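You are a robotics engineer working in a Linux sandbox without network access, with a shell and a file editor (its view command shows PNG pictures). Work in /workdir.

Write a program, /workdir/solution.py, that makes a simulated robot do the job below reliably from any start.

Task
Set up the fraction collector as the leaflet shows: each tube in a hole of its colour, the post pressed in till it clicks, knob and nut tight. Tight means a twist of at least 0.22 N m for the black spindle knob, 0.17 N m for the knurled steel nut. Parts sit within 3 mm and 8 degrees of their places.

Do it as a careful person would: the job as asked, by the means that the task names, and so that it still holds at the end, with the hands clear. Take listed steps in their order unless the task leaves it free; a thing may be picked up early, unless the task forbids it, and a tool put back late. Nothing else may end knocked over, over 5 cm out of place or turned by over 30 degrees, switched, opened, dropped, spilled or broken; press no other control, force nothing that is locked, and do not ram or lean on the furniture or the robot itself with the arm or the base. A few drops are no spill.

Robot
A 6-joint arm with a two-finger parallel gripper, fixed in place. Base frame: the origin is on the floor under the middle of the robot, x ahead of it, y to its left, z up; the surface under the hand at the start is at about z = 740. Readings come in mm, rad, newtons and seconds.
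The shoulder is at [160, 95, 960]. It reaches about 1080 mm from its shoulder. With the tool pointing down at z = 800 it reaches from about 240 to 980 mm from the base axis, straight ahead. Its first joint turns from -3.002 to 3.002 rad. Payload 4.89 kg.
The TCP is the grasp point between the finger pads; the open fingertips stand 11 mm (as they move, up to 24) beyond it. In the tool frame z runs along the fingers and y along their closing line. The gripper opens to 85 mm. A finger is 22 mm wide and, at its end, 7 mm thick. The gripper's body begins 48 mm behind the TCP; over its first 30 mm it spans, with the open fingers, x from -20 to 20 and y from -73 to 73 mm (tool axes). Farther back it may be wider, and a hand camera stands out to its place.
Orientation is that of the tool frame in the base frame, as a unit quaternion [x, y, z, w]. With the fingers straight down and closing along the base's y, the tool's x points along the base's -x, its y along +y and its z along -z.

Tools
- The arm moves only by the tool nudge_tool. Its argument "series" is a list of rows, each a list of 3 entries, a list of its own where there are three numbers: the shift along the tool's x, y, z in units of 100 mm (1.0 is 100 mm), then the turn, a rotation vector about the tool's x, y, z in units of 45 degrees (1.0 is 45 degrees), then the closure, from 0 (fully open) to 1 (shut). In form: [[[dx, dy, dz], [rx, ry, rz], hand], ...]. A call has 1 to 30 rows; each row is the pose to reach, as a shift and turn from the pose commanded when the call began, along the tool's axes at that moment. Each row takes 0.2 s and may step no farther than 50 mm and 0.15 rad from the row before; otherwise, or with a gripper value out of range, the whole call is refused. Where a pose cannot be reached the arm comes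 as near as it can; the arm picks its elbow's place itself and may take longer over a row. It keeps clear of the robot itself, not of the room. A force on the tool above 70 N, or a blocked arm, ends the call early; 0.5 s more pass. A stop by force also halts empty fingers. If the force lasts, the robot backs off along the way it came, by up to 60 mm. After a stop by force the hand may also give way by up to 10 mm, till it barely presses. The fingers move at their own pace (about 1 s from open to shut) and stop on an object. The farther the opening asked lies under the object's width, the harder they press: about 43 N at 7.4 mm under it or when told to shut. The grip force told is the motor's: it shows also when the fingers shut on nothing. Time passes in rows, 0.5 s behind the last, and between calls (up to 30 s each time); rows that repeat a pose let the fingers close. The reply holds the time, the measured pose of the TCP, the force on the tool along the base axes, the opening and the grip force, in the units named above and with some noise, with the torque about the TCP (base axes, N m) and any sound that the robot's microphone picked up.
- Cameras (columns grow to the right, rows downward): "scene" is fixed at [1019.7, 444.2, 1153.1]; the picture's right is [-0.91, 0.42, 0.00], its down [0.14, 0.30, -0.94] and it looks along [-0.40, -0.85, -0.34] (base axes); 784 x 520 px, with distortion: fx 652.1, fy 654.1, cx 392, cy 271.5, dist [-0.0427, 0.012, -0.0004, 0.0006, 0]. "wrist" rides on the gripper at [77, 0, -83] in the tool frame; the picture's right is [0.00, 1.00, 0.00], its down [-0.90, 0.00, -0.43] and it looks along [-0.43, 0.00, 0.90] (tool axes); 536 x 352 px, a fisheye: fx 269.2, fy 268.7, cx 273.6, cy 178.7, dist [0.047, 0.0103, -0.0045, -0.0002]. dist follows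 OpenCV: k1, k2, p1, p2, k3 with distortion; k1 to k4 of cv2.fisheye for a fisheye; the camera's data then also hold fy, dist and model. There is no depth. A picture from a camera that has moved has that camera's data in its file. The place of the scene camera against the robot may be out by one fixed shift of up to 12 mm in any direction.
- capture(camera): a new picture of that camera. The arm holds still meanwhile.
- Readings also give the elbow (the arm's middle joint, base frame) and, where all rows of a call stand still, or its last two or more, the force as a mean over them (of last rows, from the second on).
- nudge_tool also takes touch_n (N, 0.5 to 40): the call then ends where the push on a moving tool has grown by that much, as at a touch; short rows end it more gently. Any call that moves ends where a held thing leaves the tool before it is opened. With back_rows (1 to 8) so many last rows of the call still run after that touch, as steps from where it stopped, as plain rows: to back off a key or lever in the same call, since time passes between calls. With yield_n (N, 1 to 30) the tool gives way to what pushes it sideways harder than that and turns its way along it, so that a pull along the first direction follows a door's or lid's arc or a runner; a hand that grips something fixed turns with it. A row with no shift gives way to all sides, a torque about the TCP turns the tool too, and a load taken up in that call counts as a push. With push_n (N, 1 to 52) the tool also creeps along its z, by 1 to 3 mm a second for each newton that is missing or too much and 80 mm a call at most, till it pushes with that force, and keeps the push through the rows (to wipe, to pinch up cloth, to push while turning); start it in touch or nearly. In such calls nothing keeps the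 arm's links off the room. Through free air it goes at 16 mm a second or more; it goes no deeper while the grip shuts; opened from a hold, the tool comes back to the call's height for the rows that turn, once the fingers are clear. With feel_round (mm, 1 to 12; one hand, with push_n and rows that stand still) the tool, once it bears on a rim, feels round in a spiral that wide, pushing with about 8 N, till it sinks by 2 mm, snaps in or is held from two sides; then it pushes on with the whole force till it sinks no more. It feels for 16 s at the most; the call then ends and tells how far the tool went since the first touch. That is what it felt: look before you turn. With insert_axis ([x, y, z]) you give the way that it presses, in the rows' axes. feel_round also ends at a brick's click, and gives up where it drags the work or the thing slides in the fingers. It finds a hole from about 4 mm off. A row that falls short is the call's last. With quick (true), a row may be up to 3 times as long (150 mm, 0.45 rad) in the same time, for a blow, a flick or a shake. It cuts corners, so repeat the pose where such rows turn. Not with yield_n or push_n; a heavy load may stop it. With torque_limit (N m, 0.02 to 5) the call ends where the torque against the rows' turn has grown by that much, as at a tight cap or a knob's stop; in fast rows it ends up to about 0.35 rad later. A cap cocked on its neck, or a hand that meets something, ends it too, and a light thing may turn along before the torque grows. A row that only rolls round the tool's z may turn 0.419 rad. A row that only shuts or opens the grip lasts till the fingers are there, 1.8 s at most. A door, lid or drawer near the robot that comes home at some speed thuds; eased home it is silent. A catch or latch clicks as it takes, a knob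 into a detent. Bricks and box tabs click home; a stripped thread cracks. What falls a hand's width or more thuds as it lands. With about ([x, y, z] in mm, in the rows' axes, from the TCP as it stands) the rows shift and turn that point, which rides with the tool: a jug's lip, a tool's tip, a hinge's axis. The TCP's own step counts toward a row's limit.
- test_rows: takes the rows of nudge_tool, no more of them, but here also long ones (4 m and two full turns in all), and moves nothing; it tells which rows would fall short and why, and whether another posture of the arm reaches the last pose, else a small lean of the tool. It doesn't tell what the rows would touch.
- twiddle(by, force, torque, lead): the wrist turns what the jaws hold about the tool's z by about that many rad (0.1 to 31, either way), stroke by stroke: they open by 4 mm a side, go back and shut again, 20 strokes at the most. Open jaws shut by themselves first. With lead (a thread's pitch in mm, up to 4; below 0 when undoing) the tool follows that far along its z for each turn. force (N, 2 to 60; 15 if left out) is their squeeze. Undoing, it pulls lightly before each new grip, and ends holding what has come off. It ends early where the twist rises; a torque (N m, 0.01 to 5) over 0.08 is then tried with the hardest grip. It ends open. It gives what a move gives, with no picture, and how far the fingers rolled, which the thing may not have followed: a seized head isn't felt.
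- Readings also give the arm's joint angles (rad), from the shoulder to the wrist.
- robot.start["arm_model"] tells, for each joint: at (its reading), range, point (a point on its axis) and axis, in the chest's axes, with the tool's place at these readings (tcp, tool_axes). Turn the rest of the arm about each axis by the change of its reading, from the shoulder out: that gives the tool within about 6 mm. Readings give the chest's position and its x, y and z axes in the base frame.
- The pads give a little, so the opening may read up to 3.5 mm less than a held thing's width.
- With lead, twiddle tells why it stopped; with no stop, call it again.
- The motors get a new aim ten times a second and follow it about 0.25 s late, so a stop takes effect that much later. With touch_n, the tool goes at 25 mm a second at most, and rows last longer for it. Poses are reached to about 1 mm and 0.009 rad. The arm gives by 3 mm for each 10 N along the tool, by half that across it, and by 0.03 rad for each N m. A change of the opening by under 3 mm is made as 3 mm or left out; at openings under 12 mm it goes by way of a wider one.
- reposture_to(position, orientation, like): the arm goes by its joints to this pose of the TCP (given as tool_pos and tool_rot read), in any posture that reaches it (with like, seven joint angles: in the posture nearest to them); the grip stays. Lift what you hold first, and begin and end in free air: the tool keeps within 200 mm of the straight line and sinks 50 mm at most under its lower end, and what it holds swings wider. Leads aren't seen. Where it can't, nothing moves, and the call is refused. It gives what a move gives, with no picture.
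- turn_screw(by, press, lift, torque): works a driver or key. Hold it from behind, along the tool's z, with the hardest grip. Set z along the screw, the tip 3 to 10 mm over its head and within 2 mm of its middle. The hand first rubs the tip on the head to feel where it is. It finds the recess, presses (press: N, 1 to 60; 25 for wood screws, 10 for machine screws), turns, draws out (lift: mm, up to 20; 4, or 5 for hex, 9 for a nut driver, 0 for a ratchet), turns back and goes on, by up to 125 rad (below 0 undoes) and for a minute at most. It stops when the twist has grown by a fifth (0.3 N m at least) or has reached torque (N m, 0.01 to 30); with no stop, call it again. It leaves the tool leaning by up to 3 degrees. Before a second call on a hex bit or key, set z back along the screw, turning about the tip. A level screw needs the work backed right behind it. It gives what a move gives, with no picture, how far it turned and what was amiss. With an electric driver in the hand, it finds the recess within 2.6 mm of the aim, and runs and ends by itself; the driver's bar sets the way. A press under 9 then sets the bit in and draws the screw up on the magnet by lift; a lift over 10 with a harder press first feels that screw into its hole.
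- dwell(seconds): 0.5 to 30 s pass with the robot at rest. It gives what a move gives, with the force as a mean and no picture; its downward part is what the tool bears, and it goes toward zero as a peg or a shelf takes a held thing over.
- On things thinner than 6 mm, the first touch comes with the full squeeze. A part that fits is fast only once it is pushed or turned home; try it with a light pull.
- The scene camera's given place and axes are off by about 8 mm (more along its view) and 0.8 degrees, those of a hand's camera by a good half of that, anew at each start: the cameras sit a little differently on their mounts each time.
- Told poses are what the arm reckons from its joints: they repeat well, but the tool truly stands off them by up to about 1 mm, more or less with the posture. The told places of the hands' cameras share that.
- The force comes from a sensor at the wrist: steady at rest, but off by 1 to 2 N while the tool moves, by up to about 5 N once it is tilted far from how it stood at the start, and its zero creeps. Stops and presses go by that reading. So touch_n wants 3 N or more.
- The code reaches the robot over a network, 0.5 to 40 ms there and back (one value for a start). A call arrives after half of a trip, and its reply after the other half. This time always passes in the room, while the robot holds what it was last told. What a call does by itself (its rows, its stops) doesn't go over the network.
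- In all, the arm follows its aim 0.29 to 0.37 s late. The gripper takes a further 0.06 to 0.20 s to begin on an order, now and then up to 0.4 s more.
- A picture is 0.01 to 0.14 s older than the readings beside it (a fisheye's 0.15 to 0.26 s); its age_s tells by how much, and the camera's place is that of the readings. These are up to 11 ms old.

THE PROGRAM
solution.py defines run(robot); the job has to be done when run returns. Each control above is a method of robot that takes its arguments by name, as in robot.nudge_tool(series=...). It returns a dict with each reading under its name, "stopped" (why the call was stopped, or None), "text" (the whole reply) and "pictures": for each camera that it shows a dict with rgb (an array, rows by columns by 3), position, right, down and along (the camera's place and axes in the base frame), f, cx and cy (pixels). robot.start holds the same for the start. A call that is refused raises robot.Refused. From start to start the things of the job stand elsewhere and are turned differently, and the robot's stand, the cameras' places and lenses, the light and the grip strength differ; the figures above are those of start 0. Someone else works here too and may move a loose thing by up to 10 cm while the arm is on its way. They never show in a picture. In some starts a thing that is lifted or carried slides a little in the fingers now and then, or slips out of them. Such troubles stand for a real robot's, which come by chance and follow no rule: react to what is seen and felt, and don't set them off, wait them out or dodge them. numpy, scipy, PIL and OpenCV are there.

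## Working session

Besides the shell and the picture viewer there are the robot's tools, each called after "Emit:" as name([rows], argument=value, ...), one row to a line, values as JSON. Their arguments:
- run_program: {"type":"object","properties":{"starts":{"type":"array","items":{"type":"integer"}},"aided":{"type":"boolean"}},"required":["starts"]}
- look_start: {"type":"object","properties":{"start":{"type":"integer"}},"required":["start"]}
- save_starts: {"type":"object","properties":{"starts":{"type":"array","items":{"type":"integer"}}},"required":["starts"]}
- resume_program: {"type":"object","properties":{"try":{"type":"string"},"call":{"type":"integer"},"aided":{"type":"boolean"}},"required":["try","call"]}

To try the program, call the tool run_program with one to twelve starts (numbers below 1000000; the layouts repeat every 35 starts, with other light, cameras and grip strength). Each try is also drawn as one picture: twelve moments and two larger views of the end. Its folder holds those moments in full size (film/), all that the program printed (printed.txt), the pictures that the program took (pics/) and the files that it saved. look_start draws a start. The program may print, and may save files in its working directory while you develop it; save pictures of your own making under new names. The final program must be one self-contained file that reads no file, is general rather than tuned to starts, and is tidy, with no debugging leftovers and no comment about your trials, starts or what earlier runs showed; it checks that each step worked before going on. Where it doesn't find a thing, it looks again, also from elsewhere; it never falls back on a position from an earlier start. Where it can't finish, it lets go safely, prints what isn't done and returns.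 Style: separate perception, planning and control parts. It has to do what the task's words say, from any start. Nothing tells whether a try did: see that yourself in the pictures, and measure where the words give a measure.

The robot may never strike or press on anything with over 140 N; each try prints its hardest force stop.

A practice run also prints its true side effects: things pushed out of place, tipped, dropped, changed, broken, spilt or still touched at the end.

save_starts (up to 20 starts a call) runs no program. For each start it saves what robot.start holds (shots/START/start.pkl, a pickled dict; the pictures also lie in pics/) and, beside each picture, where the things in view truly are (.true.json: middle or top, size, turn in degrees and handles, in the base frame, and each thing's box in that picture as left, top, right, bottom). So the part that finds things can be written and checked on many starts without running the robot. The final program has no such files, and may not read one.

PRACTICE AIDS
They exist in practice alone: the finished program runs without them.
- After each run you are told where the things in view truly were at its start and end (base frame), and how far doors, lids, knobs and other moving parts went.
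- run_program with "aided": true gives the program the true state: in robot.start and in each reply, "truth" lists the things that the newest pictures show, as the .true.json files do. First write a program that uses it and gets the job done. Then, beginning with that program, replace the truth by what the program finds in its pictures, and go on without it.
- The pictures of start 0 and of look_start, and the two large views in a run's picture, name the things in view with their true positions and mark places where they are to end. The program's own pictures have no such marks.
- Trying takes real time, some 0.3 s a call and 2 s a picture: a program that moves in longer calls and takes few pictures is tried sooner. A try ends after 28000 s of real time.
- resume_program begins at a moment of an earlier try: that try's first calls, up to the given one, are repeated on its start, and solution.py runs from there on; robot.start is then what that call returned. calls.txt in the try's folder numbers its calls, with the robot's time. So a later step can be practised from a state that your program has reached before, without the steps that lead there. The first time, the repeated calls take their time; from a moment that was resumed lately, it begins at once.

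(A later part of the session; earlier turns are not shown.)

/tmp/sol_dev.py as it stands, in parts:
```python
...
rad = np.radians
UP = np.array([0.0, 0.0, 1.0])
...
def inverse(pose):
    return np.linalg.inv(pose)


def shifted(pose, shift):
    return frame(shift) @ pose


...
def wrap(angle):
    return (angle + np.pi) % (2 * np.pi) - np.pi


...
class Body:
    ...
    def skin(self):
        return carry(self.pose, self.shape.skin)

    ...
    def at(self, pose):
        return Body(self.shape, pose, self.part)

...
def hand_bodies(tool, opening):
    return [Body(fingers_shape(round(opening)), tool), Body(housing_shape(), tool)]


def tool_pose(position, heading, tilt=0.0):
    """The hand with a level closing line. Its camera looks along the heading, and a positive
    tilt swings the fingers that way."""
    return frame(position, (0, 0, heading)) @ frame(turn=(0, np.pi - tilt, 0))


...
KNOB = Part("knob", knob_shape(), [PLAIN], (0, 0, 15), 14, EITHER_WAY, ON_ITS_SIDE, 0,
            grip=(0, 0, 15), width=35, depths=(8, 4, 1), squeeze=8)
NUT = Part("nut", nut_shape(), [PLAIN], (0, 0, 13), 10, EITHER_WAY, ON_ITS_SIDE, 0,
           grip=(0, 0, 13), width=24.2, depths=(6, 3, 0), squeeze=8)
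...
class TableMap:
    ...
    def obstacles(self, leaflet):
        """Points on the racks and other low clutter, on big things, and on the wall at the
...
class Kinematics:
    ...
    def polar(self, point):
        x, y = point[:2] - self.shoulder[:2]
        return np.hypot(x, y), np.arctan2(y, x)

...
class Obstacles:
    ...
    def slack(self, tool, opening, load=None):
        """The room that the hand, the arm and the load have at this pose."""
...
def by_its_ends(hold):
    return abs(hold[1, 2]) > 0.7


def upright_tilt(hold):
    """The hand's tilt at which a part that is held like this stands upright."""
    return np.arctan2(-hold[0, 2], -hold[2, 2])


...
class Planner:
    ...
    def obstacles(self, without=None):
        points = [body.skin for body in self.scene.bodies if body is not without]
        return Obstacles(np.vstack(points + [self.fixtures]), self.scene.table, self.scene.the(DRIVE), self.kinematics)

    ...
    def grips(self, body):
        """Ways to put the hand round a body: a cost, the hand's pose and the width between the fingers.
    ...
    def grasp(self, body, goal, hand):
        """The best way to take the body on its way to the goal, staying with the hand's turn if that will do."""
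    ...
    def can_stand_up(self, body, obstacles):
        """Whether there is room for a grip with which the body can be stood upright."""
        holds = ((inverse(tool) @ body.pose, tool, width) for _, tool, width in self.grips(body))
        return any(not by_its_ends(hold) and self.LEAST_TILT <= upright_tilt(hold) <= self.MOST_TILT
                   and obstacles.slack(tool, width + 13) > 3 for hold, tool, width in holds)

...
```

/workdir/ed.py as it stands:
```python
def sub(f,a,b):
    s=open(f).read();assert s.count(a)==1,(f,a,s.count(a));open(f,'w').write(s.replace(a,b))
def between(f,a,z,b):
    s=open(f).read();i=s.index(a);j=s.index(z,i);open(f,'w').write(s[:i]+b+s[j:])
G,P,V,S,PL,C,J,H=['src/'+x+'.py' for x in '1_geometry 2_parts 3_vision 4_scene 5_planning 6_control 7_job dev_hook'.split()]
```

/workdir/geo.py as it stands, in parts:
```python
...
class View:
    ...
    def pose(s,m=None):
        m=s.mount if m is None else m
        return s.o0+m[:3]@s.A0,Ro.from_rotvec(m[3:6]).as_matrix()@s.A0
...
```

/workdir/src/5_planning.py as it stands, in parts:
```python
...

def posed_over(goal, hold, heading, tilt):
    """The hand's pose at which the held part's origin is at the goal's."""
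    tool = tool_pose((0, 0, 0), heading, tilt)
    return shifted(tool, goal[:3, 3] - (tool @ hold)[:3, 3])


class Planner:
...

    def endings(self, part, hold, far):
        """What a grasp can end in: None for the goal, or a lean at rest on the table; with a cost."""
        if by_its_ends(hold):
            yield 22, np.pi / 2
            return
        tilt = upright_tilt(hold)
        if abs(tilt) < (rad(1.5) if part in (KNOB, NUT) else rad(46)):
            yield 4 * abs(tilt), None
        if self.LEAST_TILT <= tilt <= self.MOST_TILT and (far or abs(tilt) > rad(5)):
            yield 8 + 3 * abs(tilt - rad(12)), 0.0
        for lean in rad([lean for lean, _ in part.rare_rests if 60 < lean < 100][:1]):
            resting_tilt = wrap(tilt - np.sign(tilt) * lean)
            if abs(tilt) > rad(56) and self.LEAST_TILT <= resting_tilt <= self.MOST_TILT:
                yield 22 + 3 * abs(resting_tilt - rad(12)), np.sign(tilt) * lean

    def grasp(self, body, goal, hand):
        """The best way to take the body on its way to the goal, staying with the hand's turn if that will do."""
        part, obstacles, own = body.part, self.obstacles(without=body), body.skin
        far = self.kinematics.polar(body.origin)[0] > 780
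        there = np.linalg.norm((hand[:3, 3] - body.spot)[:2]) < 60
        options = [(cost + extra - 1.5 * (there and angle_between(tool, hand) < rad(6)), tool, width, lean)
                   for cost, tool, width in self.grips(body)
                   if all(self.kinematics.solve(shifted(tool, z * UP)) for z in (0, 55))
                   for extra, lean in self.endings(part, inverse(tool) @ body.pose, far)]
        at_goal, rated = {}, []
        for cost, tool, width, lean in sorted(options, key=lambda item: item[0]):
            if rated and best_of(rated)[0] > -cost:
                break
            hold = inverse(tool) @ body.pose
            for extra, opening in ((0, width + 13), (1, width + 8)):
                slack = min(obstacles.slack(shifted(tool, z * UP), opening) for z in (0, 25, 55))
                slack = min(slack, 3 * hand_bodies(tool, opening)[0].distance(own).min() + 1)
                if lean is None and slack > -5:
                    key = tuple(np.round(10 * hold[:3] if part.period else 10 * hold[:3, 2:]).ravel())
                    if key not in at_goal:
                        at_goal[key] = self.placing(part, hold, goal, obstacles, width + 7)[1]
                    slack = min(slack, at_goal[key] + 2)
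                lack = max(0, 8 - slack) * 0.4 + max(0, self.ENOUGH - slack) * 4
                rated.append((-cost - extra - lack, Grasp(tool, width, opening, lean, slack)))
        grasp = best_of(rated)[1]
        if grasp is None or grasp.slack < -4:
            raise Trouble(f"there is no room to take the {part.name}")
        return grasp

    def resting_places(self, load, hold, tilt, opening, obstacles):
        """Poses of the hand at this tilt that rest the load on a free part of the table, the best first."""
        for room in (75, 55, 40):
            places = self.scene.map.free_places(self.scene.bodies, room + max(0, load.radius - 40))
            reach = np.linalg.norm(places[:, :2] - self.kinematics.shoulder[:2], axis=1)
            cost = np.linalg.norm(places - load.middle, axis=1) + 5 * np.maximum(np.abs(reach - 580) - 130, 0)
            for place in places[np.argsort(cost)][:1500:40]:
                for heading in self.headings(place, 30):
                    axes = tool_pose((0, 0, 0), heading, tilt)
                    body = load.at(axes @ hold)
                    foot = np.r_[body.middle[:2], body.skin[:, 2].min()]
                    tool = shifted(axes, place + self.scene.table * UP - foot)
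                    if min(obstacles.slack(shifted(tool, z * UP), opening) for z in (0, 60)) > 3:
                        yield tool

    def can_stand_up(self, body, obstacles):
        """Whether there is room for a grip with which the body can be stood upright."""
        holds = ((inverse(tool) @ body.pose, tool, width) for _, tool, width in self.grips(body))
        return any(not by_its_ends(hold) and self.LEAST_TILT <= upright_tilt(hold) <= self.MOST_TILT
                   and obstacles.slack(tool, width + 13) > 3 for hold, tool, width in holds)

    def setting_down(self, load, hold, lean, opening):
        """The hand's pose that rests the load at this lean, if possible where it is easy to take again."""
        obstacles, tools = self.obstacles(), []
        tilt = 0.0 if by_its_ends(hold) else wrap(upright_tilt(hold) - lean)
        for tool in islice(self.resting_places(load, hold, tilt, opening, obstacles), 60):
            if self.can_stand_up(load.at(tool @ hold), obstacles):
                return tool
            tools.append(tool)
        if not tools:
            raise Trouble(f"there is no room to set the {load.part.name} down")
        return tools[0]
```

```bash
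cd /workdir && cat src/7_job.py
```

```text
# ======================================================================================
# The job
# ======================================================================================

# A step brings a part to a pose that is given in the frame of a site, which is measured first.
# The part may first touch something at the entry's height over that pose. When it has found its
# way in, it still stands proud by so much. A thread is run down to a torque and must bear a least one.
Step = namedtuple("Step", "part site offset entry proud thread", defaults=(0, None))
Thread = namedtuple("Thread", "lead torque least")

STEPS = [
    Step(TURNTABLE, SPINDLE, frame((0, 0, 56)), 69),
    Step(DISC, TURNTABLE, frame((0, 0, 36)), 33),
    Step(KNOB, DISC, frame((0, 0, 20)), 13, 8.3, Thread(1.25, 0.31, 0.25)),
    *(Step(TUBES[colour], DISC, frame((*hole, -32)), 39) for colour, hole in HOLES),
    Step(POST, POST_SOCKET, frame((*SOCKET, 50)), 25, 3),
    Step(ARM, POST, frame((0, 0, 94)), 23),
    Step(NUT, POST, frame((0, 0, 106)), 11, 6.3, Thread(1.0, 0.25, 0.2)),
    Step(COUNTER, ARM, frame((-ARM_SPAN, 0, 1)), 12),
    Step(CUP, COUNTER, frame((0, 0, 4.5)), 21),
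]


class Job:
    TRIES = 5

    def __init__(self, robot):
        self.robot, self.arm, self.scene = robot, Arm(robot), Scene()
        self.kinematics = Kinematics(robot.start)
        self.planner = Planner(self.kinematics, self.scene)
        self.view = View(robot.start["pictures"]["wrist"], self.arm.tool, self.arm.opening, self.scene.camera)
        self.left, self.lost = list(STEPS), None

    # ---- going and looking

    def go(self, goal, opening=None):
        arm = self.arm
        arm.opening = opening or arm.opening
        for _ in range(3):
            through = arm.follow(self.planner.route(arm.tool, goal, arm.opening, arm.hold, arm.load))
            if np.linalg.norm(arm.force) > 14 or "force" in (arm.reading["stopped"] or ""):
                arm.rise(40)
                raise Trouble("the hand met something on its way")
            self.check_load()
            if through and np.linalg.norm(arm.tool[:3, 3] - goal[:3, 3]) < 3:
                return
        raise Trouble("the arm did not get where it should")

    def look(self, pose=None, opening=None):
        if pose is not None:
            self.go(pose, opening)
        picture = self.robot.capture(camera="wrist")["pictures"]["wrist"]
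        self.view = View(picture, self.arm.tool, self.arm.reading["grip_width"], self.scene.camera)
        if self.arm.part:
            self.see_load(self.view)
        return self.view

    def look_at(self, body, near, earlier=(), opening=None, distance=185):
        """A list with a view of the body from a new side, if there is room for one."""
        arm = self.arm
        pose = self.planner.viewpoint(body, self.view, near, opening or arm.opening, earlier,
                                      arm.hold, arm.load, distance)
        return [] if pose is None else [self.look(pose, opening)]

    def look_round(self, body, count, distance):
        views = []
        for _ in range(count):
            views += self.look_at(body, self.arm.tool, [view.eye for view in views], distance=distance)
        return views

    def overview(self, reach, bearing, turns):
        """Views from high above, each some degrees to the side and with the hand turned by some."""
        poses = [self.kinematics.within_reach(reach, bearing + rad(aside), self.scene.table + 330,
                                              bearing + rad(aside + turn), 0) for aside, turn in turns]
        return [self.view for pose in poses if self.attempt(self.look, pose, Arm.WIDEST)]

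    def eye_at(self, tool):
        return carry(tool @ inverse(self.view.tool), self.view.eye)

    # ---- finding things

    def survey(self):
        """Finds the drive, the leaflet, the loose parts and the bare table."""
        scene = self.scene
        views = self.survey_drive()
        drive = scene.the(DRIVE)
        reach, bearing = self.kinematics.polar(drive.middle)
        views += self.overview(min(reach + 110, 780), bearing,
                               [(33, -70), (24, 10), (11, -110), (0, 0), (-19, -25), (-11, 110)])
        disc = scene.search(DISC, views, drive.middle, 600)[1]
        if disc is None:
            views += self.overview(560, bearing, [(-22, -60), (0, 160), (30, 60)])
            disc = scene.search(DISC, views, drive.middle, 750)[1]
        if disc is None:
            raise Trouble("the tube disc was not found")
        scene.replace(None, calibrate(scene.camera, disc, scene.table, views, [drive], (5, 4, 3, 2, 1.5)))
        scene.replace(drive, scene.confirm(drive, showing(drive, views, [])[5::-1], span=12)[1])
        scene.replace(None, scene.find_leaflet(views[-6:], bearing)[1])
        scene.map = TableMap(drive.middle, views, scene.table)
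        for part in LOOSE_PARTS:
            scene.replace(None, scene.search(part, views, self.workplace(), 560, least=scene.SOME)[1])
        self.chart()
        self.calibrate_closely(views)
        self.clear_up_doubts(views)
        self.chart()

    def survey_drive(self):
        """Finds the drive near the place that the fixed camera looks at. Returns the views."""
        scene, fixed = self.scene, self.robot.start["pictures"]["scene"]
        centre = fixed["position"] + fixed["along"] * (scene.table + 100 - fixed["position"][2]) / fixed["along"][2]
        bearing, views = self.kinematics.polar(centre)[1], []
        for reach, turns in ((430, [(-30, 0), (-9, 0), (12, 0), (33, 0)]),
                             (430, [(55, -20), (20, 40), (-20, -40)]),
                             (600, [(-15, -60), (0, 120), (15, 60)])):
            views += self.overview(reach, bearing, turns)
            if views:
                scene.camera.cast = np.median([view.colour_cast() for view in views], axis=0)
                if scene.first_sight(views, centre) and scene.replace(None, scene.search(DRIVE, views, centre, 560)[1]):
                    return views
        raise Trouble("the drive was not found")

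    def workplace(self):
        return carry(self.scene.the(LEAFLET).pose, (0, -170, 0))

    def chart(self):
        for body in self.scene.bodies:
            self.scene.map.explain(body)
        self.planner.fixtures = self.scene.map.obstacles(self.scene.the(LEAFLET))

    def calibrate_closely(self, survey):
        """Learns the camera's mount from close views of the disc, and refits what was found."""
        scene = self.scene
        disc = scene.the(DISC)
        for _ in range(3):
            views, place, bearing = [], disc.origin, self.kinematics.polar(disc.origin)[1]
            for turn, tilt, distance in ((150, 0, 175), (80, 18, 150), (0, 0, 150), (-80, 18, 175), (-150, 0, 150)):
                views += self.look_at(disc, tool_pose(place, bearing + rad(turn), rad(tilt)), distance=distance)
            disc = self.recognise(disc, views[-2:])
            if np.linalg.norm(disc.origin - place) < 8:
                break
        others = scene.around(disc)
        views = [view for view in views + survey if merit(disc, [view], others, blur=2.0)[0] > 0.2]
        disc = scene.replace(disc, calibrate(scene.camera, disc, scene.table, views, others, (4, 3, 2, 1.5, 1.5)))
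        scene.table = disc.origin[2]
        for body in scene.loose() + [scene.the(DRIVE)]:
            others = scene.around(body)
            if body.part is DRIVE:
                body = scene.replace(body, body.at(shifted(body.pose, (scene.table - body.origin[2]) * UP)))
            if body is not disc:
                scene.replace(body, scene.settle(body, showing(body, survey, others)[:6], others,
                                                 0.01 if body.part is DRIVE else 2.0))

    def clear_up_doubts(self, survey):
        """Looks closely at the parts that were not seen well, and for those not seen at all."""
        scene, missing, doubtful = self.scene, [DISC] + LOOSE_PARTS, []
        for body in scene.loose():
            missing.remove(body.part)
            others = scene.around(body)
            if body.part is not DISC and merit(body, showing(body, survey, others)[:6], others)[0] < scene.GOOD:
                doubtful.append((body.part, body))
        for part, body in doubtful + [(part, None) for part in missing]:
            self.attempt(lambda: self.make_sure(body or scene.replace(None, self.seek(part))))

    def make_sure(self, body):
        """Looks at a body from nearby until it is seen twice in one place."""
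        for _ in range(3):
            views, place = self.look_round(body, 2, 215), body.middle
            body = self.recognise(body, views) if views else body
            if np.linalg.norm(body.middle - place) < 15:
                break
        return body

    def seek(self, part, former=None):
        """Looks for a part, first round where it was and then all over the table."""
        scene, views = self.scene, []
        scene.replace(former, None)
        reach, bearing = self.kinematics.polar(self.workplace())
        rounds = [(self.look_round, former, 4, 280)] * bool(former) + [
            (self.overview, min(reach + 110, 780), bearing,
             [(30, -60), (15, 20), (0, -110), (-19, -25), (-8, 110), (-26, 0)]),
            (self.overview, 430, bearing, [(-25, 0), (0, 0), (25, 0)]),
            (self.overview, 560, bearing, [(-22, -70), (0, 160), (25, 120), (40, 30)]),
            (self.look_round, scene.the(DRIVE), 4, 300)]
        for number, (look, *arguments) in enumerate(rounds):
            views += look(*arguments)
            for guess in views and scene.guesses(part, views, former, self.workplace(), 560 if number < 2 else 750):
                if guess and scene.refutals(guess) < 2 and (found := self.inspect(guess)):
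                    return found
        raise Trouble(f"the {part.name} was not found")

    def inspect(self, guess):
        """Looks at a guess from nearby. Returns the body that is found there, or None."""
        scene = self.scene
        scene.bodies.append(guess)
        try:
            views = self.look_round(guess, 3, 190 + guess.radius)
        finally:
            scene.replace(guess, None)
        found = views and scene.identify(guess, views)
        if not found:
            scene.refuted += [guess, guess]
        return found

    def recognise(self, body, views):
        """Updates a loose body from close views, or looks for it if they do not show it."""
        scene, part = self.scene, body.part
        poses = [body.pose]
        if (180, 0) in part.rests and body.is_level:
            poses.append(turned(body.pose, (0, np.pi, 0), body.middle))
        if part is ARM:
            poses.append(turned(body.pose, np.pi * body.pose[:3, 2], body.middle))
        best, found = best_of(scene.confirm(body.at(pose), views, body) for pose in poses)
        if best < scene.GOOD:
            other = scene.search(part, views[-1:], body.middle, 130, body)[1]
            better, other = scene.confirm(other, views[-1:], body) if other else (0.0, None)
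            if best < scene.FAIR:
                scene.refuted.append(body)
            if better > max(best + 0.08, scene.GOOD):
                found = other
            elif best < scene.FAIR:
                found = self.seek(part, body)
        return scene.replace(body, found)

    # ---- taking

    def goal(self, step, site=None):
        """Where the step's part belongs, by what is known of its site."""
        site = site or self.site(step)
        yaw = yaw_of(self.scene.the(DRIVE).pose)
        return Goal(standing(*(site.pose @ step.offset)[:3, 3], yaw), step.entry)

    def site(self, step):
        if step.site in (SPINDLE, POST_SOCKET):
            return Body(step.site.shape, self.scene.the(DRIVE).pose, step.site)
        return self.scene.the(step.site)

    def choose(self, part, goal):
        """The loose body of this part that is nearest to the goal. What was lost is found first."""
        if self.lost:
            lost, self.lost = self.lost, None
            self.attempt(lambda: self.scene.replace(None, self.seek(part, lost)))
        bodies = [body for body in self.scene.loose() if body.part is part]
        if not bodies:
            bodies = [self.scene.replace(None, self.seek(part))]
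        return min(bodies, key=lambda body: np.linalg.norm(body.origin - goal.pose[:3, 3]))

    def hover(self, body, grasp):
        """The pose over a grasp in which the fingers are clear of the body and its neighbours."""
        tips = hand_bodies(grasp.tool, grasp.opening)[0].skin[:, 2].min()
        least, obstacles = np.clip(body.skin[:, 2].max() + 16 - tips, 30, 70), self.planner.obstacles(without=body)
        poses = [shifted(grasp.tool, (least + more) * UP) for more in (0, 20, 40, 60)]
        return max(poses, key=lambda pose: min(obstacles.slack(pose, grasp.opening), 6))

    def take(self, body, goal):
        """Looks closely at the body, grips it and lifts it. Returns the grasp."""
        arm, scene, part = self.arm, self.scene, body.part
        try:
            grasp = self.planner.grasp(body, goal, arm.tool)
        except Trouble:
            body = self.make_sure(body)
            grasp = self.planner.grasp(body, goal, arm.tool)
        for _ in range(4):
            hover = self.hover(body, grasp)
            views = self.look_at(body, hover, [self.eye_at(hover)], grasp.opening)
            views.append(self.look(hover, grasp.opening))
            body = self.recognise(body, views)
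            grasp = self.planner.grasp(body, goal, arm.tool)
            if (self.view is views[-1] and np.linalg.norm((grasp.tool - hover)[:2, 3]) < 8
                    and angle_between(grasp.tool, hover) < rad(10)):
                break
        else:
            raise Trouble(f"the {part.name} was not seen twice in one place")
        tool, arm.opening = grasp.tool, grasp.opening
        arm.line_up(self.hover(body, grasp))
        if arm.touch_down(tool[2, 3], 5):
            arm.nudge(1.5 * UP)
        if arm.tool[2, 3] > tool[2, 3] + 4:
            self.planner.blocked.append(tool)
            raise Trouble(f"the fingers met something on their way to the {part.name}")
        if not arm.grip(body, grasp.width):
            arm.set_opening(grasp.opening)
            self.planner.blocked.append(tool)
            raise Trouble(f"the fingers did not close on the {part.name}")
        if not arm.lift(50):
            arm.release()
            raise Trouble(f"the {part.name} is stuck")
        scene.replace(body, None)
        self.check_load()
        return grasp

    def check_load(self):
        """Notes it if the load has left the fingers."""
        arm = self.arm
        if arm.part and not arm.holds():
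            self.lost, arm.part = arm.load, None
            raise Trouble(f"the {self.lost.part.name} slipped out of the fingers")

    def see_load(self, view):
        """Measures how the load sits in the fingers."""
        self.check_load()
        best, load = self.scene.held(self.arm.load.at(view.tool @ self.arm.first_hold), view)
        if best > 0.25:
            self.arm.hold = inverse(view.tool) @ load.pose
        view.load = self.arm.load

    # ---- placing

    def set_down(self, lean):
        """Rests the load on the table, to take it again in a better way."""
        arm = self.arm
        self.go(shifted(self.planner.setting_down(arm.load, arm.hold, lean, arm.width + 12), 45 * UP))
        self.look()
        tool = self.planner.setting_down(arm.load, arm.hold, lean, arm.width + 12)
        self.go(shifted(tool, 20 * UP))
        arm.touch_down(tool[2, 3] - 4, 3.5, step=2)
        self.scene.replace(None, arm.load)
        arm.release(12)
        arm.rise(60)

    def seat(self, step, goal):
        """The hand's pose that has the load at its goal."""
        arm = self.arm
        tool, slack = self.planner.placing(arm.part, arm.hold, goal, self.planner.obstacles(), arm.width + 7)
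        if slack < -3:
            self.give_up_grip(f"there is no room to fit the {step.part.name} as it is held")
        return tool

    def give_up_grip(self, reason):
        self.set_down(0.0)
        raise Trouble(reason)

    def align(self, step):
        """Looks at the load and its site, and brings the one over the other.
        Returns the goal and the hand's pose for it."""
        arm, scene = self.arm, self.scene
        for _ in range(3):
            site = self.site(step)
            hover = shifted(self.seat(step, self.goal(step)), (step.entry + 12) * UP)
            above = self.view.imagined_from(hover, arm.opening, arm.load.at(hover @ arm.hold))
            clear = [above] if above.share_shown(site, scene.around(site)) > 0.4 else []
            views = []
            for _ in range(2 - len(clear)):
                views += self.look_at(site, hover, [view.eye for view in clear + views])
            hover = shifted(self.seat(step, self.goal(step)), (step.entry + 12) * UP)
            above = self.look(hover)
            shown = not views or above.share_shown(site, scene.around(site)) > 0.2
            best, fit = scene.confirm(site, [above] * bool(shown) + views, sag=0.3)
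            if best > scene.SOME:
                goal = self.goal(step, fit.at(shifted(fit.pose, (site.origin[2] - fit.origin[2]) * UP)))
                return goal, self.seat(step, goal)
            self.find_drive()
        raise Trouble(f"the place for the {step.part.name} was not seen")

    def find_drive(self):
        scene, drive = self.scene, self.scene.the(DRIVE)
        views = self.look_round(drive, 3, 330)
        options = [scene.confirm(drive, views, span=14), scene.search(DRIVE, views, drive.middle, 150, drive)]
        best, found = best_of(options)
        if best < scene.SOME:
            raise Trouble("the drive is not where it was")
        scene.move_drive(found)

    def insert(self, step, goal, seat):
        """Lowers the load into its place, feeling for the way. Tells whether it rests there."""
        arm = self.arm
        deep_enough = seat[2, 3] + step.proud + 2
        arm.line_up(shifted(seat, (step.entry + 4) * UP))
        for _ in range(3):
            if not arm.touch_down(seat[2, 3] - 9, 5, step=3):
                return False
            if arm.tool[2, 3] > deep_enough:
                arm.feel_in()
                arm.straighten(seat)
            self.check_load()
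            sunk = arm.tool[2, 3] < deep_enough
            arm.ease()
            if sunk:
                break
        view = self.look()
        error = arm.load.middle - arm.load.at(goal.pose).middle
        if step.thread:
            return sunk and view.aside(arm.load.middle, error * (1, 1, 0)) < 4
        return view.aside(arm.load.middle, error) < 4 and abs(error[2]) < 7

    def tighten(self, step, seat):
        """Screws the load down and lets go. Tells whether it bore enough twist."""
        arm, thread, borne = self.arm, step.thread, 0.0
        arm.part, aim = None, thread.least + 0.025
        for _ in range(3):
            arm.screw(thread.lead, thread.torque, seat[2, 3] + 1)
            arm.zero_torque()
            arm.set_opening(0)
            if not arm.holds():
                break
            borne = max(borne, arm.twist(aim))
            if borne > aim:
                break
        arm.release()
        return borne > thread.least

    def verify(self, body):
        """Looks whether a part that was let go sits where it should. If not, it counts as loose."""
        arm, scene = self.arm, self.scene
        arm.rise(np.clip(body.skin[:, 2].max() + 16 - arm.tool[2, 3] + fingertip(body.part.width), 30, 80))
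        view = self.look()
        best, fit = scene.confirm(body, [view], span=4, sag=0.3)
        if best < scene.FAIR or np.linalg.norm(fit.middle - body.middle) > 3:
            scene.replace(None, body)
            best, fit = scene.confirm(body, [view] + self.look_at(body, arm.tool, [view.eye]), span=8)
            scene.replace(body, fit if best > scene.SOME else body)
            error = fit.middle - body.middle
            if best < scene.SOME or np.linalg.norm(error[:2]) > 4 or abs(error[2]) > 3.5:
                raise Trouble(f"the {body.part.name} is not seen in its place")
            scene.replace(fit, None)
        if body.part in (DISC, ARM):
            body = body.at(standing(*body.origin, yaw_of(fit.pose)))
        scene.mounted.append(scene.replace(None, body))

    def place(self, step):
        arm, part = self.arm, step.part
        for _ in range(2):
            goal, seat = self.align(step)
            if step.thread and (abs(tilt_of(seat)) > rad(3) or arm.slide > 2.5):
                self.give_up_grip(f"the {part.name} sat askew in the fingers")
            home = self.insert(step, goal, seat) and (part is not POST or arm.press(40))
            arm.ease()
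            if home:
                break
            arm.rise(seat[2, 3] + step.entry + 12 - arm.tool[2, 3])
        else:
            self.give_up_grip(f"the {part.name} did not go in")
        if not step.thread:
            arm.release()
        elif not self.tighten(step, seat):
            self.scene.replace(None, Body(part.shape, goal.pose, part))
            arm.rise(40)
            raise Trouble(f"the {part.name} did not get tight")
        self.verify(Body(part.shape, goal.pose, part))

    # ---- the whole

    def attempt(self, action, *arguments):
        """Tells whether the action went through, and prints why if it did not."""
        try:
            action(*arguments)
        except Exception as trouble:
            print(f"Trouble: {trouble}.")
            return False
        return True

    def fit(self, step):
        """Takes the step's part, anew as long as it needs turning over, and puts it in its place."""
        for _ in range(4):
            if self.arm.part:
                return self.place(step)
            grasp = self.take(self.choose(step.part, self.goal(step)), self.goal(step))
            if grasp.lean is not None:
                self.set_down(grasp.lean)
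        raise Trouble(f"the {step.part.name} is not yet the right way up")

    def carry_out(self, step):
        if not any(self.attempt(self.fit, step) for _ in range(self.TRIES)):
            raise Trouble(f"the {step.part.name} could not be fitted")

    def assemble(self):
        self.survey()
        while self.left:
            self.carry_out(self.left[0])
            self.left.pop(0)

    def let_go(self):
        """Rests any load on the table, upright or as it is held, or else on what is under it."""
        arm = self.arm
        if arm.part and not self.attempt(self.set_down, 0.0) and arm.part:
            self.attempt(self.set_down, upright_tilt(arm.hold))
        if arm.part:
            arm.touch_down(self.scene.table, 3.5)
            arm.release()
            arm.rise(80)

    def withdraw(self):
        reach, bearing = self.kinematics.polar(self.arm.tool[:3, 3])
        self.go(self.kinematics.within_reach(min(reach, 520), bearing, self.scene.table + 330, bearing, 0))

    def run(self):
        for action in (self.assemble, self.let_go, self.withdraw):
            self.attempt(action)
        print("Not done: " + ", ".join(step.part.name for step in self.left) if self.left else "All is set up.")


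def run(robot):
    Job(robot).run()
```

```bash
cd /workdir && cat ed.py dv.py where.py sm.py lg.sh; ls runs | tail -30; cp -r src old/src_028
```

```text
def sub(f,a,b):
    s=open(f).read();assert s.count(a)==1,(f,a,s.count(a));open(f,'w').write(s.replace(a,b))
def between(f,a,z,b):
    s=open(f).read();i=s.index(a);j=s.index(z,i);open(f,'w').write(s[:i]+b+s[j:])
G,P,V,S,PL,C,J,H=['src/'+x+'.py' for x in '1_geometry 2_parts 3_vision 4_scene 5_planning 6_control 7_job dev_hook'.split()]
import glob,time,sys,pickle,os,re
_src=''.join(open(f).read() for f in sorted(glob.glob('/workdir/src/[0-9]*.py')))
open('/tmp/sol_dev.py','w').write(_src);sys.path.insert(0,'/tmp')
from sol_dev import *
from tools import *
from lay import truth
np.set_printoptions(precision=3,suppress=True,linewidth=200)
def mkview(p,cam):
    T=p.get('tool')
    if T is None:
        A=np.array([p['right'],p['down'],p['along']]);R=A.T@np.array([[0,1,0],[-0.9024,0,-0.431],[-0.431,0,0.9024]])
        T=frame(p['position']-R@[77.5,0,-83],Rotation.from_matrix(R).as_rotvec())
    return View(p,T,p.get('w',85),cam)
def crop(v,bodies,others=(),size=300,half=None,at=None,dots=True):
    uv=v.project(bodies[0].skin if at is None else np.array([at]));c=(uv.min(0)+uv.max(0))/2;h=half or (uv.max(0)-uv.min(0)).max()/2*1.15+6;s=size/2/h
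    M=np.array([[-s,0,size/2+s*c[0]],[0,-s,size/2+s*c[1]]])
    im=cv2.warpAffine(v.picture['rgb'][:,:,::-1],M,(size,size),flags=cv2.INTER_CUBIC)
    for b in bodies if dots else []:
        P,_=v.outline(b,[o for o in list(others)+list(bodies) if o is not b])
        for q in v.project(P)@M[:,:2].T+M[:,2]: cv2.circle(im,(int(q[0]*8),int(q[1]*8)),7,(255,0,255) if len(b.shape.paint) and b.shape.paint.max() in(RED,ORANGE) else (0,0,255),-1,cv2.LINE_AA,3)
    return im
PAL=np.array([(128,128,128),(200,230,200),(0,0,255),(0,128,255),(0,255,255),(0,160,0),(255,0,0),(255,0,170),(200,150,110),(0,0,0)],np.uint8)
PARTS={p.name:p for p in [DRIVE,SPINDLE,POST_SOCKET,LEAFLET,DISC,*LOOSE_PARTS]}
def rundir(r): return sorted(glob.glob(f'/workdir/runs/{r}*'))[0]
def lv(run,n,sc=None):
    d=pickle.load(open(f'{rundir(run)}/v{n:03d}.pkl','rb'));p=d['picture'];p['rgb']=cv2.imdecode(p['rgb'],1)
    if sc is None:
        sc=Scene();sc.camera.mount=d['mount'];sc.camera.cast=d['cast'];sc.table=d['table']
        for nm,pose,m in d['bodies']:
            b=Body(PARTS[nm].shape,pose,PARTS[nm]);sc.bodies.append(b)
            if m: sc.mounted.append(b)
    v=View(p,d['tool'],d['w'],sc.camera);v.n=n
    v.held=Body(PARTS[d['part']].shape,d['tool']@d['hold'],PARTS[d['part']]) if d['part'] else None
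    return v,sc
def full(v,bodies=(),s=1):
    im=cv2.resize(v.picture['rgb'][::-1,::-1,::-1],None,fx=s,fy=s,interpolation=cv2.INTER_CUBIC)
    for b in bodies:
        P,_=v.outline(b,[o for o in bodies if o is not b])
        for q in (v.size-.5-v.project(P))*s-.5: cv2.circle(im,(int(q[0]*8),int(q[1]*8)),5,(0,255,255) if b.part and RED in b.part.colours else (0,0,255),-1,cv2.LINE_AA,3)
    return im
def planner_at(run,n):
    v,sc=lv(run,n);s=int(rundir(run).split('start')[1])%35
    V=[lv(run,k,sc)[0] for k in range(1,11)];sc.map=TableMap(sc.the(DRIVE).middle,V,sc.table)
    for b in lv(run,11)[1].bodies+sc.bodies: sc.map.explain(b)
    pl=Planner(Kinematics(pickle.load(open(f'/workdir/shots/{s}/start.pkl','rb'))),sc);pl.fixtures=sc.map.obstacles(sc.the(LEAFLET));return v,sc,pl
def topmap(run,n,at=None,span=330,s=1.4):
    v,sc,pl=planner_at(run,n);at=pl.scene.the(DRIVE).middle if at is None else np.array(at,float)
    V=[lv(run,k,sc)[0] for k in range(1,11)];g=Grid(at,span,1/s);ims=[]
    for u in V:
        px=u.project(g.cells+sc.table*UP);im=u.sample(u.image,px);im[(u.colours_at(g.cells+sc.table*UP)==UNSEEN)]=np.nan;ims.append(im)
    im=np.nan_to_num(np.nanmedian(ims,0)).astype(np.uint8)[:,:,::-1].copy();im2=im.copy()
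    q=lambda p:tuple(((p[:2]-at[:2]+g.span)*s).astype(int))
    for p in pl.fixtures: cv2.circle(im2,q(p),1,(0,0,255) if p[2]<sc.table+40 else (255,0,255),-1)
    for b in sc.bodies:
        for p in b.skin[::3]: cv2.circle(im2,q(p),0,(0,255,255),-1)
    return np.hstack([im[::-1],im2[::-1]])
# where.py run "trouble text" x y z : crops of the views before the first such trouble that show the point
from dv import *
def before(run,text,count=30):
    L=open(rundir(run)+'/log.txt').read().split(text)[0];return [int(x) for x in re.findall(r'^ view (\d+)',L,re.M)][-count:]
def crops(run,text,p,k=4,half=60,size=240):
    out=[];p=np.array(p,float)
    V=[lv(run,n)[0] for n in before(run,text)]
    V=[v for v in V if v.inside(v.project(p),15) and v.colours_at(p[None])[0]!=UNSEEN]
    for v in sorted(V,key=lambda v:np.linalg.norm(v.eye-p))[:k]:
        im=crop(v,[Body(NUT.shape,np.eye(4),NUT)],size=size,half=half*270/np.linalg.norm(v.eye-p),at=p,dots=False);cv2.putText(im,str(v.n),(3,14),0,.5,(0,255,255));out.append(im)
    return out+[np.zeros((size,size,3),np.uint8)]*(k-len(out))
# summary of runs: sm.py 017
import sys,glob,re
for d in sorted(sum([glob.glob(f'/workdir/runs/{a}*') for a in sys.argv[1:]],[])):
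    out=[];step='survey';view=0;lowc=[];feel=[];last=''
    for l in open(d+'/log.txt'):
        l=l.strip()
        if l.startswith('== STEP'): step=l[8:].split(' call')[0].replace(' tube','').replace('drip ','').replace('drop ','')
        if l.startswith('view'): view=int(l.split()[1])
        if l.startswith('!!'): out.append(f'{step}@{view}: {l[11:]}')
        if l.startswith('Traceback'): out.append('CRASH')
        if l.startswith('search'):
            m=re.search(r'\) ([\d.]+) \d+s',l)
            if step!='survey' or not m or float(m[1])<.33 or ' l' in l: out.append(f'{step}@{view}: '+re.sub(r'search .*? (\S+( \S+)?\(|None)',r'search \1',l,count=1)[:70] if m else f'{step}@{view}: '+l)
        if l.startswith('held'):
            m=re.match(r'held ([\d.]+) d \[(.*)\] a([\d.]+)',l);dd=[float(x) for x in m[2].split()]
            if float(m[1])<.35 or max(map(abs,dd))>2.9 or float(m[3])>4.5: out.append(f'{step}@{view+1}: {l}')
        if l.startswith('confirm') and 'l180' not in l:
            m=re.search(r'\] (-?[\d.]+) ',l)
            if float(m[1])<.4: lowc.append(f"{l.split('] ')[1].split('(')[0]}@{view}")
        if l.startswith('inserted') and ('False' in l or float(l.split()[-1])>2.5 and step not in ('knob','nut')) or l.startswith('set_down'): out.append(f'{step}@{view}: {l}')
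        if l.startswith('grasp'):
            m=re.search(r'(\S+) slack (-?[\d.]+)',l)
            if float(m[2])<2: out.append(f'{step}@{view}: slack {m[2]}')
        if 'feel_round' in l: feel.append(step)
        if l.startswith('.'):
            last=l.split()[1]
            x=re.sub(r'^.*? w[\d.]+/-?\d+ ?','',l)
            if x and not re.match(r'stopped in row \d+: the force on the tool changed|the tool went|fingers rolled: [\d.]+ strokes: \d+( stopped: the twist at the wrist rose.*)?$|heard: snap$',x): out.append(f'{step}@{view}{l.split()[0]}: {x[:110]}')
    print('##',d.split('/')[-1],last,'views',view,'feel:',','.join(feel),'| low:',', '.join(lowc))
    for o in out[:int(__import__('os').environ.get('N',25))]: print('  ',o)
    if len(out)>25: print('   ...',len(out))
#!/bin/bash
# lg.sh run from to  (line regex)
sed -n "/$2/,/$3/p" runs/$1/log.txt | sed -E "s/ Tz-?0.0[0-9]//; s/: the force on the tool changed.*/ TOUCH/; s/the tool went since the first touch/went/; s/stopped in row [0-9]+: it sank and bears.*/SANK/; s/\{'touch_n': ([0-9.]+)\}/T\1/; s/\{'push_n': ([0-9.]+), 'feel_round': [0-9.]+\}/FEEL/; s/\{'by.*\}/TW/; s/ +/ /g; s/ t[0-9]+ / /" | cut -c1-${W:-200}
022_start61
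023_start59
023_start60
023_start61
023_start62
023_start63
023_start64
023_start65
023_start67
023_start68
023_start69
024_start100
024_start70
024_start71
024_start73
024_start77
024_start79
024_start88
024_start96
025_start71
025_start73
026_start2
026_start4
026_start71
026_start73
027_start4
028_start2
028_start4
028_start71
028_start73
```

```bash
cd /workdir && for d in runs/028_*; do [ -d $d ] && { echo "## $d"; grep -n -E "TESTDROP|TROUBLE|inspected|== STEP" $d/log.txt | awk '/== STEP/{s=$0;next}{if(s){print s;s=""};print}' | cut -c1-170 | grep -i -A0 -E "tube" | head -40; }; done
```

```text
## runs/028_start2
132:== STEP tube disc call 87
--
147:!! TROUBLE the tube disc slipped out of the fingers
165: inspected tube disc(399.2,-669.8,25.5 y136.3 l22) -> tube disc(398.7,-669.7,27.0 y136.3 l22)
--
521:== STEP yellow tube call 385
--
535:!! TROUBLE the yellow tube slipped out of the fingers
552: inspected yellow tube(292.4,-965.7,-1.2 y0.0) -> None
589: inspected yellow tube(1044.4,-141.7,-1.2 y0.0) -> None
621:!! TROUBLE the yellow tube was not found
661:!! TROUBLE the yellow tube was not found
701:!! TROUBLE the yellow tube was not found
741:!! TROUBLE the yellow tube was not found
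781:!! TROUBLE the yellow tube was not found
782:!! TROUBLE the yellow tube could not be fitted
783:== STEP blue tube call 590
--
798:!! TROUBLE the blue tube slipped out of the fingers
815: inspected blue tube(1044.4,-141.7,-1.2 y0.0) -> None
823: inspected blue tube(792.4,-213.7,-1.2 y0.0) -> None
831: inspected blue tube(308.4,-937.7,-1.2 y0.0) -> None
846: inspected blue tube(485.8,-542.1,95.4 y0.0) -> None
859: inspected blue tube(566.5,-634.5,31.1 y61.5 l106) -> blue tube(570.4,-637.6,9.6 y-139.2 l89)
912: inspected blue tube(309.3,-526.9,8.8 y-144.9 l88) -> blue tube(309.8,-527.9,8.2 y-167.5 l87)
973:== STEP red tube call 716
--
987:!! TROUBLE the red tube slipped out of the fingers
1004: inspected red tube(486.4,-838.3,0.9 y-0.0) -> red tube(486.2,-837.7,0.3 y0.0)
1034:== STEP red tube call 758
--
1048:!! TROUBLE the red tube slipped out of the fingers
1065: inspected red tube(604.4,-389.7,-1.2 y0.0) -> red tube(583.6,-327.5,11.4 y149.3 l91)
1080:!! TROUBLE there is no room to set the red tube down
1082:!! TROUBLE there is no room to set the red tube down
1084:!! TROUBLE there is no room to set the red tube down
1086:!! TROUBLE there is no room to set the red tube down
1087:!! TROUBLE the red tube could not be fitted
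1089:!! TROUBLE there is no room to set the red tube down
1098:== STEP green tube call 797
## runs/028_start4
122:== STEP tube disc call 78
--
136:!! TROUBLE the tube disc slipped out of the fingers
154: inspected tube disc(575.5,284.7,31.5 y-33.7 l16) -> tube disc(575.5,284.5,32.0 y-33.8 l16)
356:== STEP red tube call 234
--
370:!! TROUBLE the red tube slipped out of the fingers
387: inspected red tube(707.7,800.5,-0.9 y0.0) -> None
395: inspected red tube(579.7,428.5,-0.9 y0.0) -> red tube(614.5,475.9,11.8 y-99.3 l90)
447: inspected red tube(515.7,344.5,-0.9 y0.0) -> red tube(556.5,300.9,10.0 y128.2 l89)
513:!! TROUBLE the red tube is not yet the right way up
532:!! TROUBLE there is no room to set the red tube down
534:!! TROUBLE there is no room to set the red tube down
536:!! TROUBLE there is no room to set the red tube down
537:!! TROUBLE the red tube could not be fitted
539:!! TROUBLE there is no room to set the red tube down
608:== STEP green tube call 402
--
622:!! TROUBLE the green tube slipped out of the fingers
639: inspected green tube(667.7,804.5,-0.9 y0.0) -> green tube(667.7,739.7,9.9 y110.2 l89)
## runs/028_start71
102:== STEP tube disc call 65
--
118:!! TROUBLE the tube disc slipped out of the fingers
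135: inspected tube disc(561.5,149.7,-0.8 y-156.3) -> tube disc(561.2,150.0,-1.4 y-151.8)
--
308:== STEP blue tube call 208
--
322:!! TROUBLE the blue tube slipped out of the fingers
339: inspected blue tube(423.0,220.2,-1.1 y0.0) -> blue tube(426.2,287.9,11.7 y104.4 l91)
491:== STEP green tube call 328
--
505:!! TROUBLE the green tube slipped out of the fingers
522: inspected green tube(427.0,684.2,-1.1 y0.0) -> green tube(473.1,635.7,11.3 y-72.6 l91)
546: inspected green tube(427.0,684.2,-1.1 y0.0) -> green tube(474.6,719.5,12.6 y40.4 l91)
570: inspected green tube(427.0,684.2,-1.1 y0.0) -> None
578: inspected green tube(47.0,640.2,-1.1 y0.0) -> None
586: inspected green tube(-29.0,600.2,-1.1 y0.0) -> None
647:!! TROUBLE the green tube was not found
678:== STEP green tube call 455
718:!! TROUBLE the green tube was not found
758:!! TROUBLE the green tube was not found
798:!! TROUBLE the green tube was not found
838:!! TROUBLE the green tube was not found
878:!! TROUBLE the green tube was not found
879:!! TROUBLE the green tube could not be fitted
## runs/028_start73
120:== STEP tube disc call 76
--
134:!! TROUBLE the tube disc slipped out of the fingers
153: inspected tube disc(506.0,713.6,40.5 y-56.3 l34) -> tube disc(505.8,712.9,41.5 y-56.3 l34)
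--
398:== STEP blue tube call 264
422: inspected blue tube(887.8,535.5,-0.4 y0.0) -> None
423: inspected blue tube(83.8,1275.5,-0.4 y0.0) -> None
424: inspected blue tube(763.8,835.5,-0.4 y0.0) -> None
436: inspected blue tube(434.5,798.8,10.6 y84.5 l89) -> blue tube(435.6,798.8,11.6 y-52.9 l90)
536:== STEP red tube call 356
--
550:!! TROUBLE the red tube slipped out of the fingers
567: inspected red tube(263.8,619.5,-0.4 y0.0) -> None
575: inspected red tube(547.8,735.5,-0.4 y0.0) -> red tube(571.6,677.5,12.8 y-27.7 l91)
632:!! TROUBLE there is no room to set the red tube down
685:!! TROUBLE there is no room to set the red tube down
694:!! TROUBLE there is no room to set the red tube down
696:!! TROUBLE there is no room to set the red tube down
697:!! TROUBLE the red tube could not be fitted
699:!! TROUBLE there is no room to set the red tube down
```

```bash
cd /workdir && cat > e5.py <<'EOF'
from ed import *
sub(PL,'''def posed_over(goal, hold, heading, tilt):''','''def resting_tilt(hold, lean):
    """The hand's tilt at which a part that is held like this has this lean."""
    return 0.0 if by_its_ends(hold) else wrap(upright_tilt(hold) - lean)


def headroom(body, hold, lean, opening):
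    """How far the hand stays over the table when it rests the body there at this lean."""
    tool = tool_pose((0, 0, 0), 0, resting_tilt(hold, lean))
    fingers, housing = (part.skin[:, 2].min() for part in hand_bodies(tool, opening))
    return min(fingers, housing - 8) - body.at(tool @ hold).skin[:, 2].min()


def posed_over(goal, hold, heading, tilt):''')
between(PL,'    def endings(self, part, hold, far):','    def grasp(self','''    def can_rest(self, body, hold, lean, width):
        return (self.LEAST_TILT <= resting_tilt(hold, lean) <= self.MOST_TILT
                and headroom(body, hold, lean, width + 12) > 1.5)

    def endings(self, body, tool, width):
        """What a grasp can end in: None for the goal, or a lean at rest on the table; with a cost.
        A body that cannot be stood up at once is laid on its side, or just moved to where there is room."""
        part, hold = body.part, inverse(tool) @ body.pose
        if by_its_ends(hold):
            yield 22, np.pi / 2
            return
        tilt, rests = upright_tilt(hold), []
        if abs(tilt) < (rad(1.5) if part in (KNOB, NUT) else rad(46)):
            yield 4 * abs(tilt), None
        if abs(tilt) > rad(5) or self.kinematics.polar(body.origin)[0] > 780:
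            rests.append((8, 0))
        if abs(tilt) > rad(56):
            rests += [(22, lean) for lean, _ in part.rare_rests if 60 < lean < 100][:1]
            rests += [(32, lean) for lean, _ in part.rests + part.rare_rests if lean == 180 and body.is_level]
        for cost, lean in ((cost, np.sign(tilt) * rad(lean)) for cost, lean in rests):
            if self.can_rest(body, hold, lean, width):
                yield cost + 3 * abs(resting_tilt(hold, lean) - rad(12)), lean

''')
sub(PL,'''        far = self.kinematics.polar(body.origin)[0] > 780
''','')
sub(PL,'self.endings(part, inverse(tool) @ body.pose, far)]','self.endings(body, tool, width)]')
sub(PL,'''                    if min(obstacles.slack(shifted(tool, z * UP), opening) for z in (0, 60)) > 3:''','''                    if min(obstacles.slack(shifted(tool, z * UP), opening) for z in (0, 60)) > 2.5:''')
between(PL,'    def can_stand_up(self','    def setting_down','''    def can_turn_up(self, body, obstacles):
        """Whether there is room for a grip that brings the body upright, or from upside down on its side."""
        aim = 22 if body.pose[2, 2] < -0.9 else 8
        return any(obstacles.slack(tool, width + 13) > 3 for _, tool, width in self.grips(body)
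                   if any(cost < aim + 8 for cost, _ in self.endings(body, tool, width)))

''')
EOF
echo; sed -n 1,5p e5.py >/dev/null; export OMP_NUM_THREADS=1; ./lg.sh 028_start2 "inspected red tube(604.4" "could not be fitted" | cut -c1-160
```

```text
 inspected red tube(604.4,-389.7,-1.2 y0.0) -> red tube(583.6,-327.5,11.4 y149.3 l91)
 grasp red tube(583.6,-327.5,11.4 y149.3 l91) 591.4,-348.2,26.9 h110 t36.0 o35 0.0 slack 5.3 2.4s
 .782 n30 570.2,-357.5,178.8 h-120 t26.1 F[ 0.8 1.2 -0.4] w34.8/0
 .783 n11 587.4,-384.1,143.0 h-176 t34.0 F[ 1.1 -1.3 -0.6] w34.8/0
 view 336 587.4,-384.1,143.0 h-176 t34.0
 .785 n30 590.8,-360.3,143.3 h15 t35.2 F[ 0.5 0.9 -0.7] Tz-0.15 w34.8/0
 .786 n19 591.1,-347.9,63.4 h111 t36.1 F[ 0.2 -2.9 -0.9] w34.8/0
 view 337 591.1,-347.9,63.4 h111 t36.1
 confirm [336, 337] 0.65 red tube(583.8,-327.2,12.8 y-177.2 l92) d [0.1 0.3 1.4]
 grasp red tube(583.8,-327.2,12.8 y-177.2 l92) 589.4,-342.9,25.8 h110 t36.0 o35 0.0 slack 4.3 2.3s
 .788 n3 589.9,-342.7,64.4 h110 t36.1 F[ 0.2 -2.4 -1. ] w34.8/0
 .789 T5 n12 589.2,-342.6,25.7 h110 t36.1 F[ 0.2 -2.3 -0.2] w34.8/0
 .790 n3 589.2,-342.6,25.8 h110 t36.1 F[ 0.2 -2.3 0.1] w21.1/23
 .791 T14 n6 589.1,-342.4,75.9 h110 t36.1 F[-0. -3. -1.2] w21.1/23
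 set_down 0.0
!! TROUBLE there is no room to set the red tube down
 set_down 0.0
!! TROUBLE there is no room to set the red tube down
 set_down 0.0
!! TROUBLE there is no room to set the red tube down
 set_down 0.0
!! TROUBLE there is no room to set the red tube down
!! TROUBLE the red tube could not be fitted
```

```bash
cd /workdir && sed -n 395,532p runs/028_start4/log.txt | grep -E "grasp|set_down|TROUBLE|confirm|search|inspected|held" | cut -c1-170
```

```text
 inspected red tube(579.7,428.5,-0.9 y0.0) -> red tube(614.5,475.9,11.8 y-99.3 l90)
 grasp red tube(614.5,475.9,11.8 y-99.3 l90) 587.9,450.8,23.2 h-35 t12.0 o85 1.5707963267948966 slack 5.1 7.3s
 confirm [90, 91] 0.54 red tube(615.2,475.6,12.3 y13.3 l91) d [ 0.7 -0.3  0.5]
 grasp red tube(615.2,475.6,12.3 y13.3 l91) 588.3,450.9,23.1 h-36 t12.0 o85 1.5707963267948966 slack 5.6 4.9s
 set_down 1.5707963267948966
 held 0.40 d [-0.4  1.7 -0.2] a0.0
 grasp red tube(464.8,388.1,13.1 y-143.9 l91) 514.7,329.0,24.4 h-50 t-55.0 o30 None slack 2.8 3.6s
 confirm [93, 94] 0.26 red tube(476.0,395.6,11.9 y-147.4 l91) d [11.2  7.5 -1.2]
 search red tube red tube(560.6,388.1,10.3 y-131.0 l90) 0.43 0s
 confirm [94] 0.57 red tube(560.8,387.8,10.2 y-141.4 l90) d [ 0.2 -0.3 -0.1]
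 grasp red tube(560.8,387.8,10.2 y-141.4 l90) 514.8,349.3,27.8 h40 t0.0 o35 -1.5707963267948966 slack 8.0 1.4s
 confirm [95, 96] 0.17 red tube(568.6,379.4,11.1 y61.9 l91) d [ 7.8 -8.4  0.9]
 search red tube None  2s
 search red tube None  8s
 search red tube red tube(556.5,300.9,10.0 y128.2 l89) 0.27 5s
 inspected red tube(515.7,344.5,-0.9 y0.0) -> red tube(556.5,300.9,10.0 y128.2 l89)
 grasp red tube(556.5,300.9,10.0 y128.2 l89) 510.9,353.6,25.5 h131 t-48.0 o35 None slack 4.4 0.6s
 confirm [104, 105] 0.41 red tube(554.3,299.4,13.2 y-75.9 l92) d [-2.2 -1.5  3.3]
 search red tube red tube(476.0,396.3,8.7 y-55.3 l88) 0.36 0s
 confirm [105] 0.67 red tube(475.4,395.9,8.1 y-55.4 l88) d [-0.6 -0.4 -0.6]
 grasp red tube(475.4,395.9,8.1 y-55.4 l88) 513.8,349.8,27.9 h130 t0.0 o35 -1.5707963267948966 slack 6.6 1.6s
 confirm [106, 107] 0.62 red tube(476.1,396.0,11.2 y34.0 l90) d [0.6 0.2 3.1]
 grasp red tube(476.1,396.0,11.2 y34.0 l90) 514.1,349.6,28.5 h129 t0.0 o35 -1.5707963267948966 slack 6.7 0.9s
 set_down -1.5707963267948966
 held 0.65 d [1.1 1.  0. ] a0.0
 grasp red tube(514.5,383.6,11.1 y-58.4 l90) 468.6,345.0,28.5 h40 t0.0 o35 -1.5707963267948966 slack 8.7 0.5s
 confirm [109, 110] 0.58 red tube(515.1,383.6,12.2 y19.0 l91) d [ 0.6 -0.   1.1]
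 grasp red tube(515.1,383.6,12.2 y19.0 l91) 469.2,345.0,27.9 h40 t0.0 o35 -1.5707963267948966 slack 8.1 0.5s
 set_down -1.5707963267948966
 held 0.65 d [-1.1  1.3  0. ] a0.0
 grasp red tube(515.4,384.0,12.0 y-41.9 l90) 469.7,345.1,29.2 h40 t0.0 o35 -1.5707963267948966 slack 9.4 0.6s
 confirm [112, 113] 0.59 red tube(515.2,383.2,11.6 y-4.1 l91) d [-0.1 -0.8 -0.4]
 grasp red tube(515.2,383.2,11.6 y-4.1 l91) 469.3,344.6,27.9 h40 t0.0 o35 -1.5707963267948966 slack 8.1 0.7s
 set_down -1.5707963267948966
 held 0.69 d [-0.3  1.   0. ] a0.0
!! TROUBLE the red tube is not yet the right way up
 grasp red tube(515.2,384.6,11.4 y-35.8 l90) 469.3,345.9,28.4 h40 t0.0 o35 -1.5707963267948966 slack 8.7 0.7s
 confirm [115, 116] 0.59 red tube(515.1,383.9,11.4 y32.4 l91) d [-0.1 -0.7 -0. ]
 grasp red tube(515.1,383.9,11.4 y32.4 l91) 498.4,370.2,27.2 h39 t36.0 o35 0.0 slack 5.4 0.7s
 confirm [117, 118] 0.64 red tube(515.2,384.4,12.3 y48.9 l92) d [0.2 0.5 0.9]
 grasp red tube(515.2,384.4,12.3 y48.9 l92) 498.0,370.1,27.2 h40 t36.0 o35 0.0 slack 5.2 0.6s
 set_down 0.0
!! TROUBLE there is no room to set the red tube down
```

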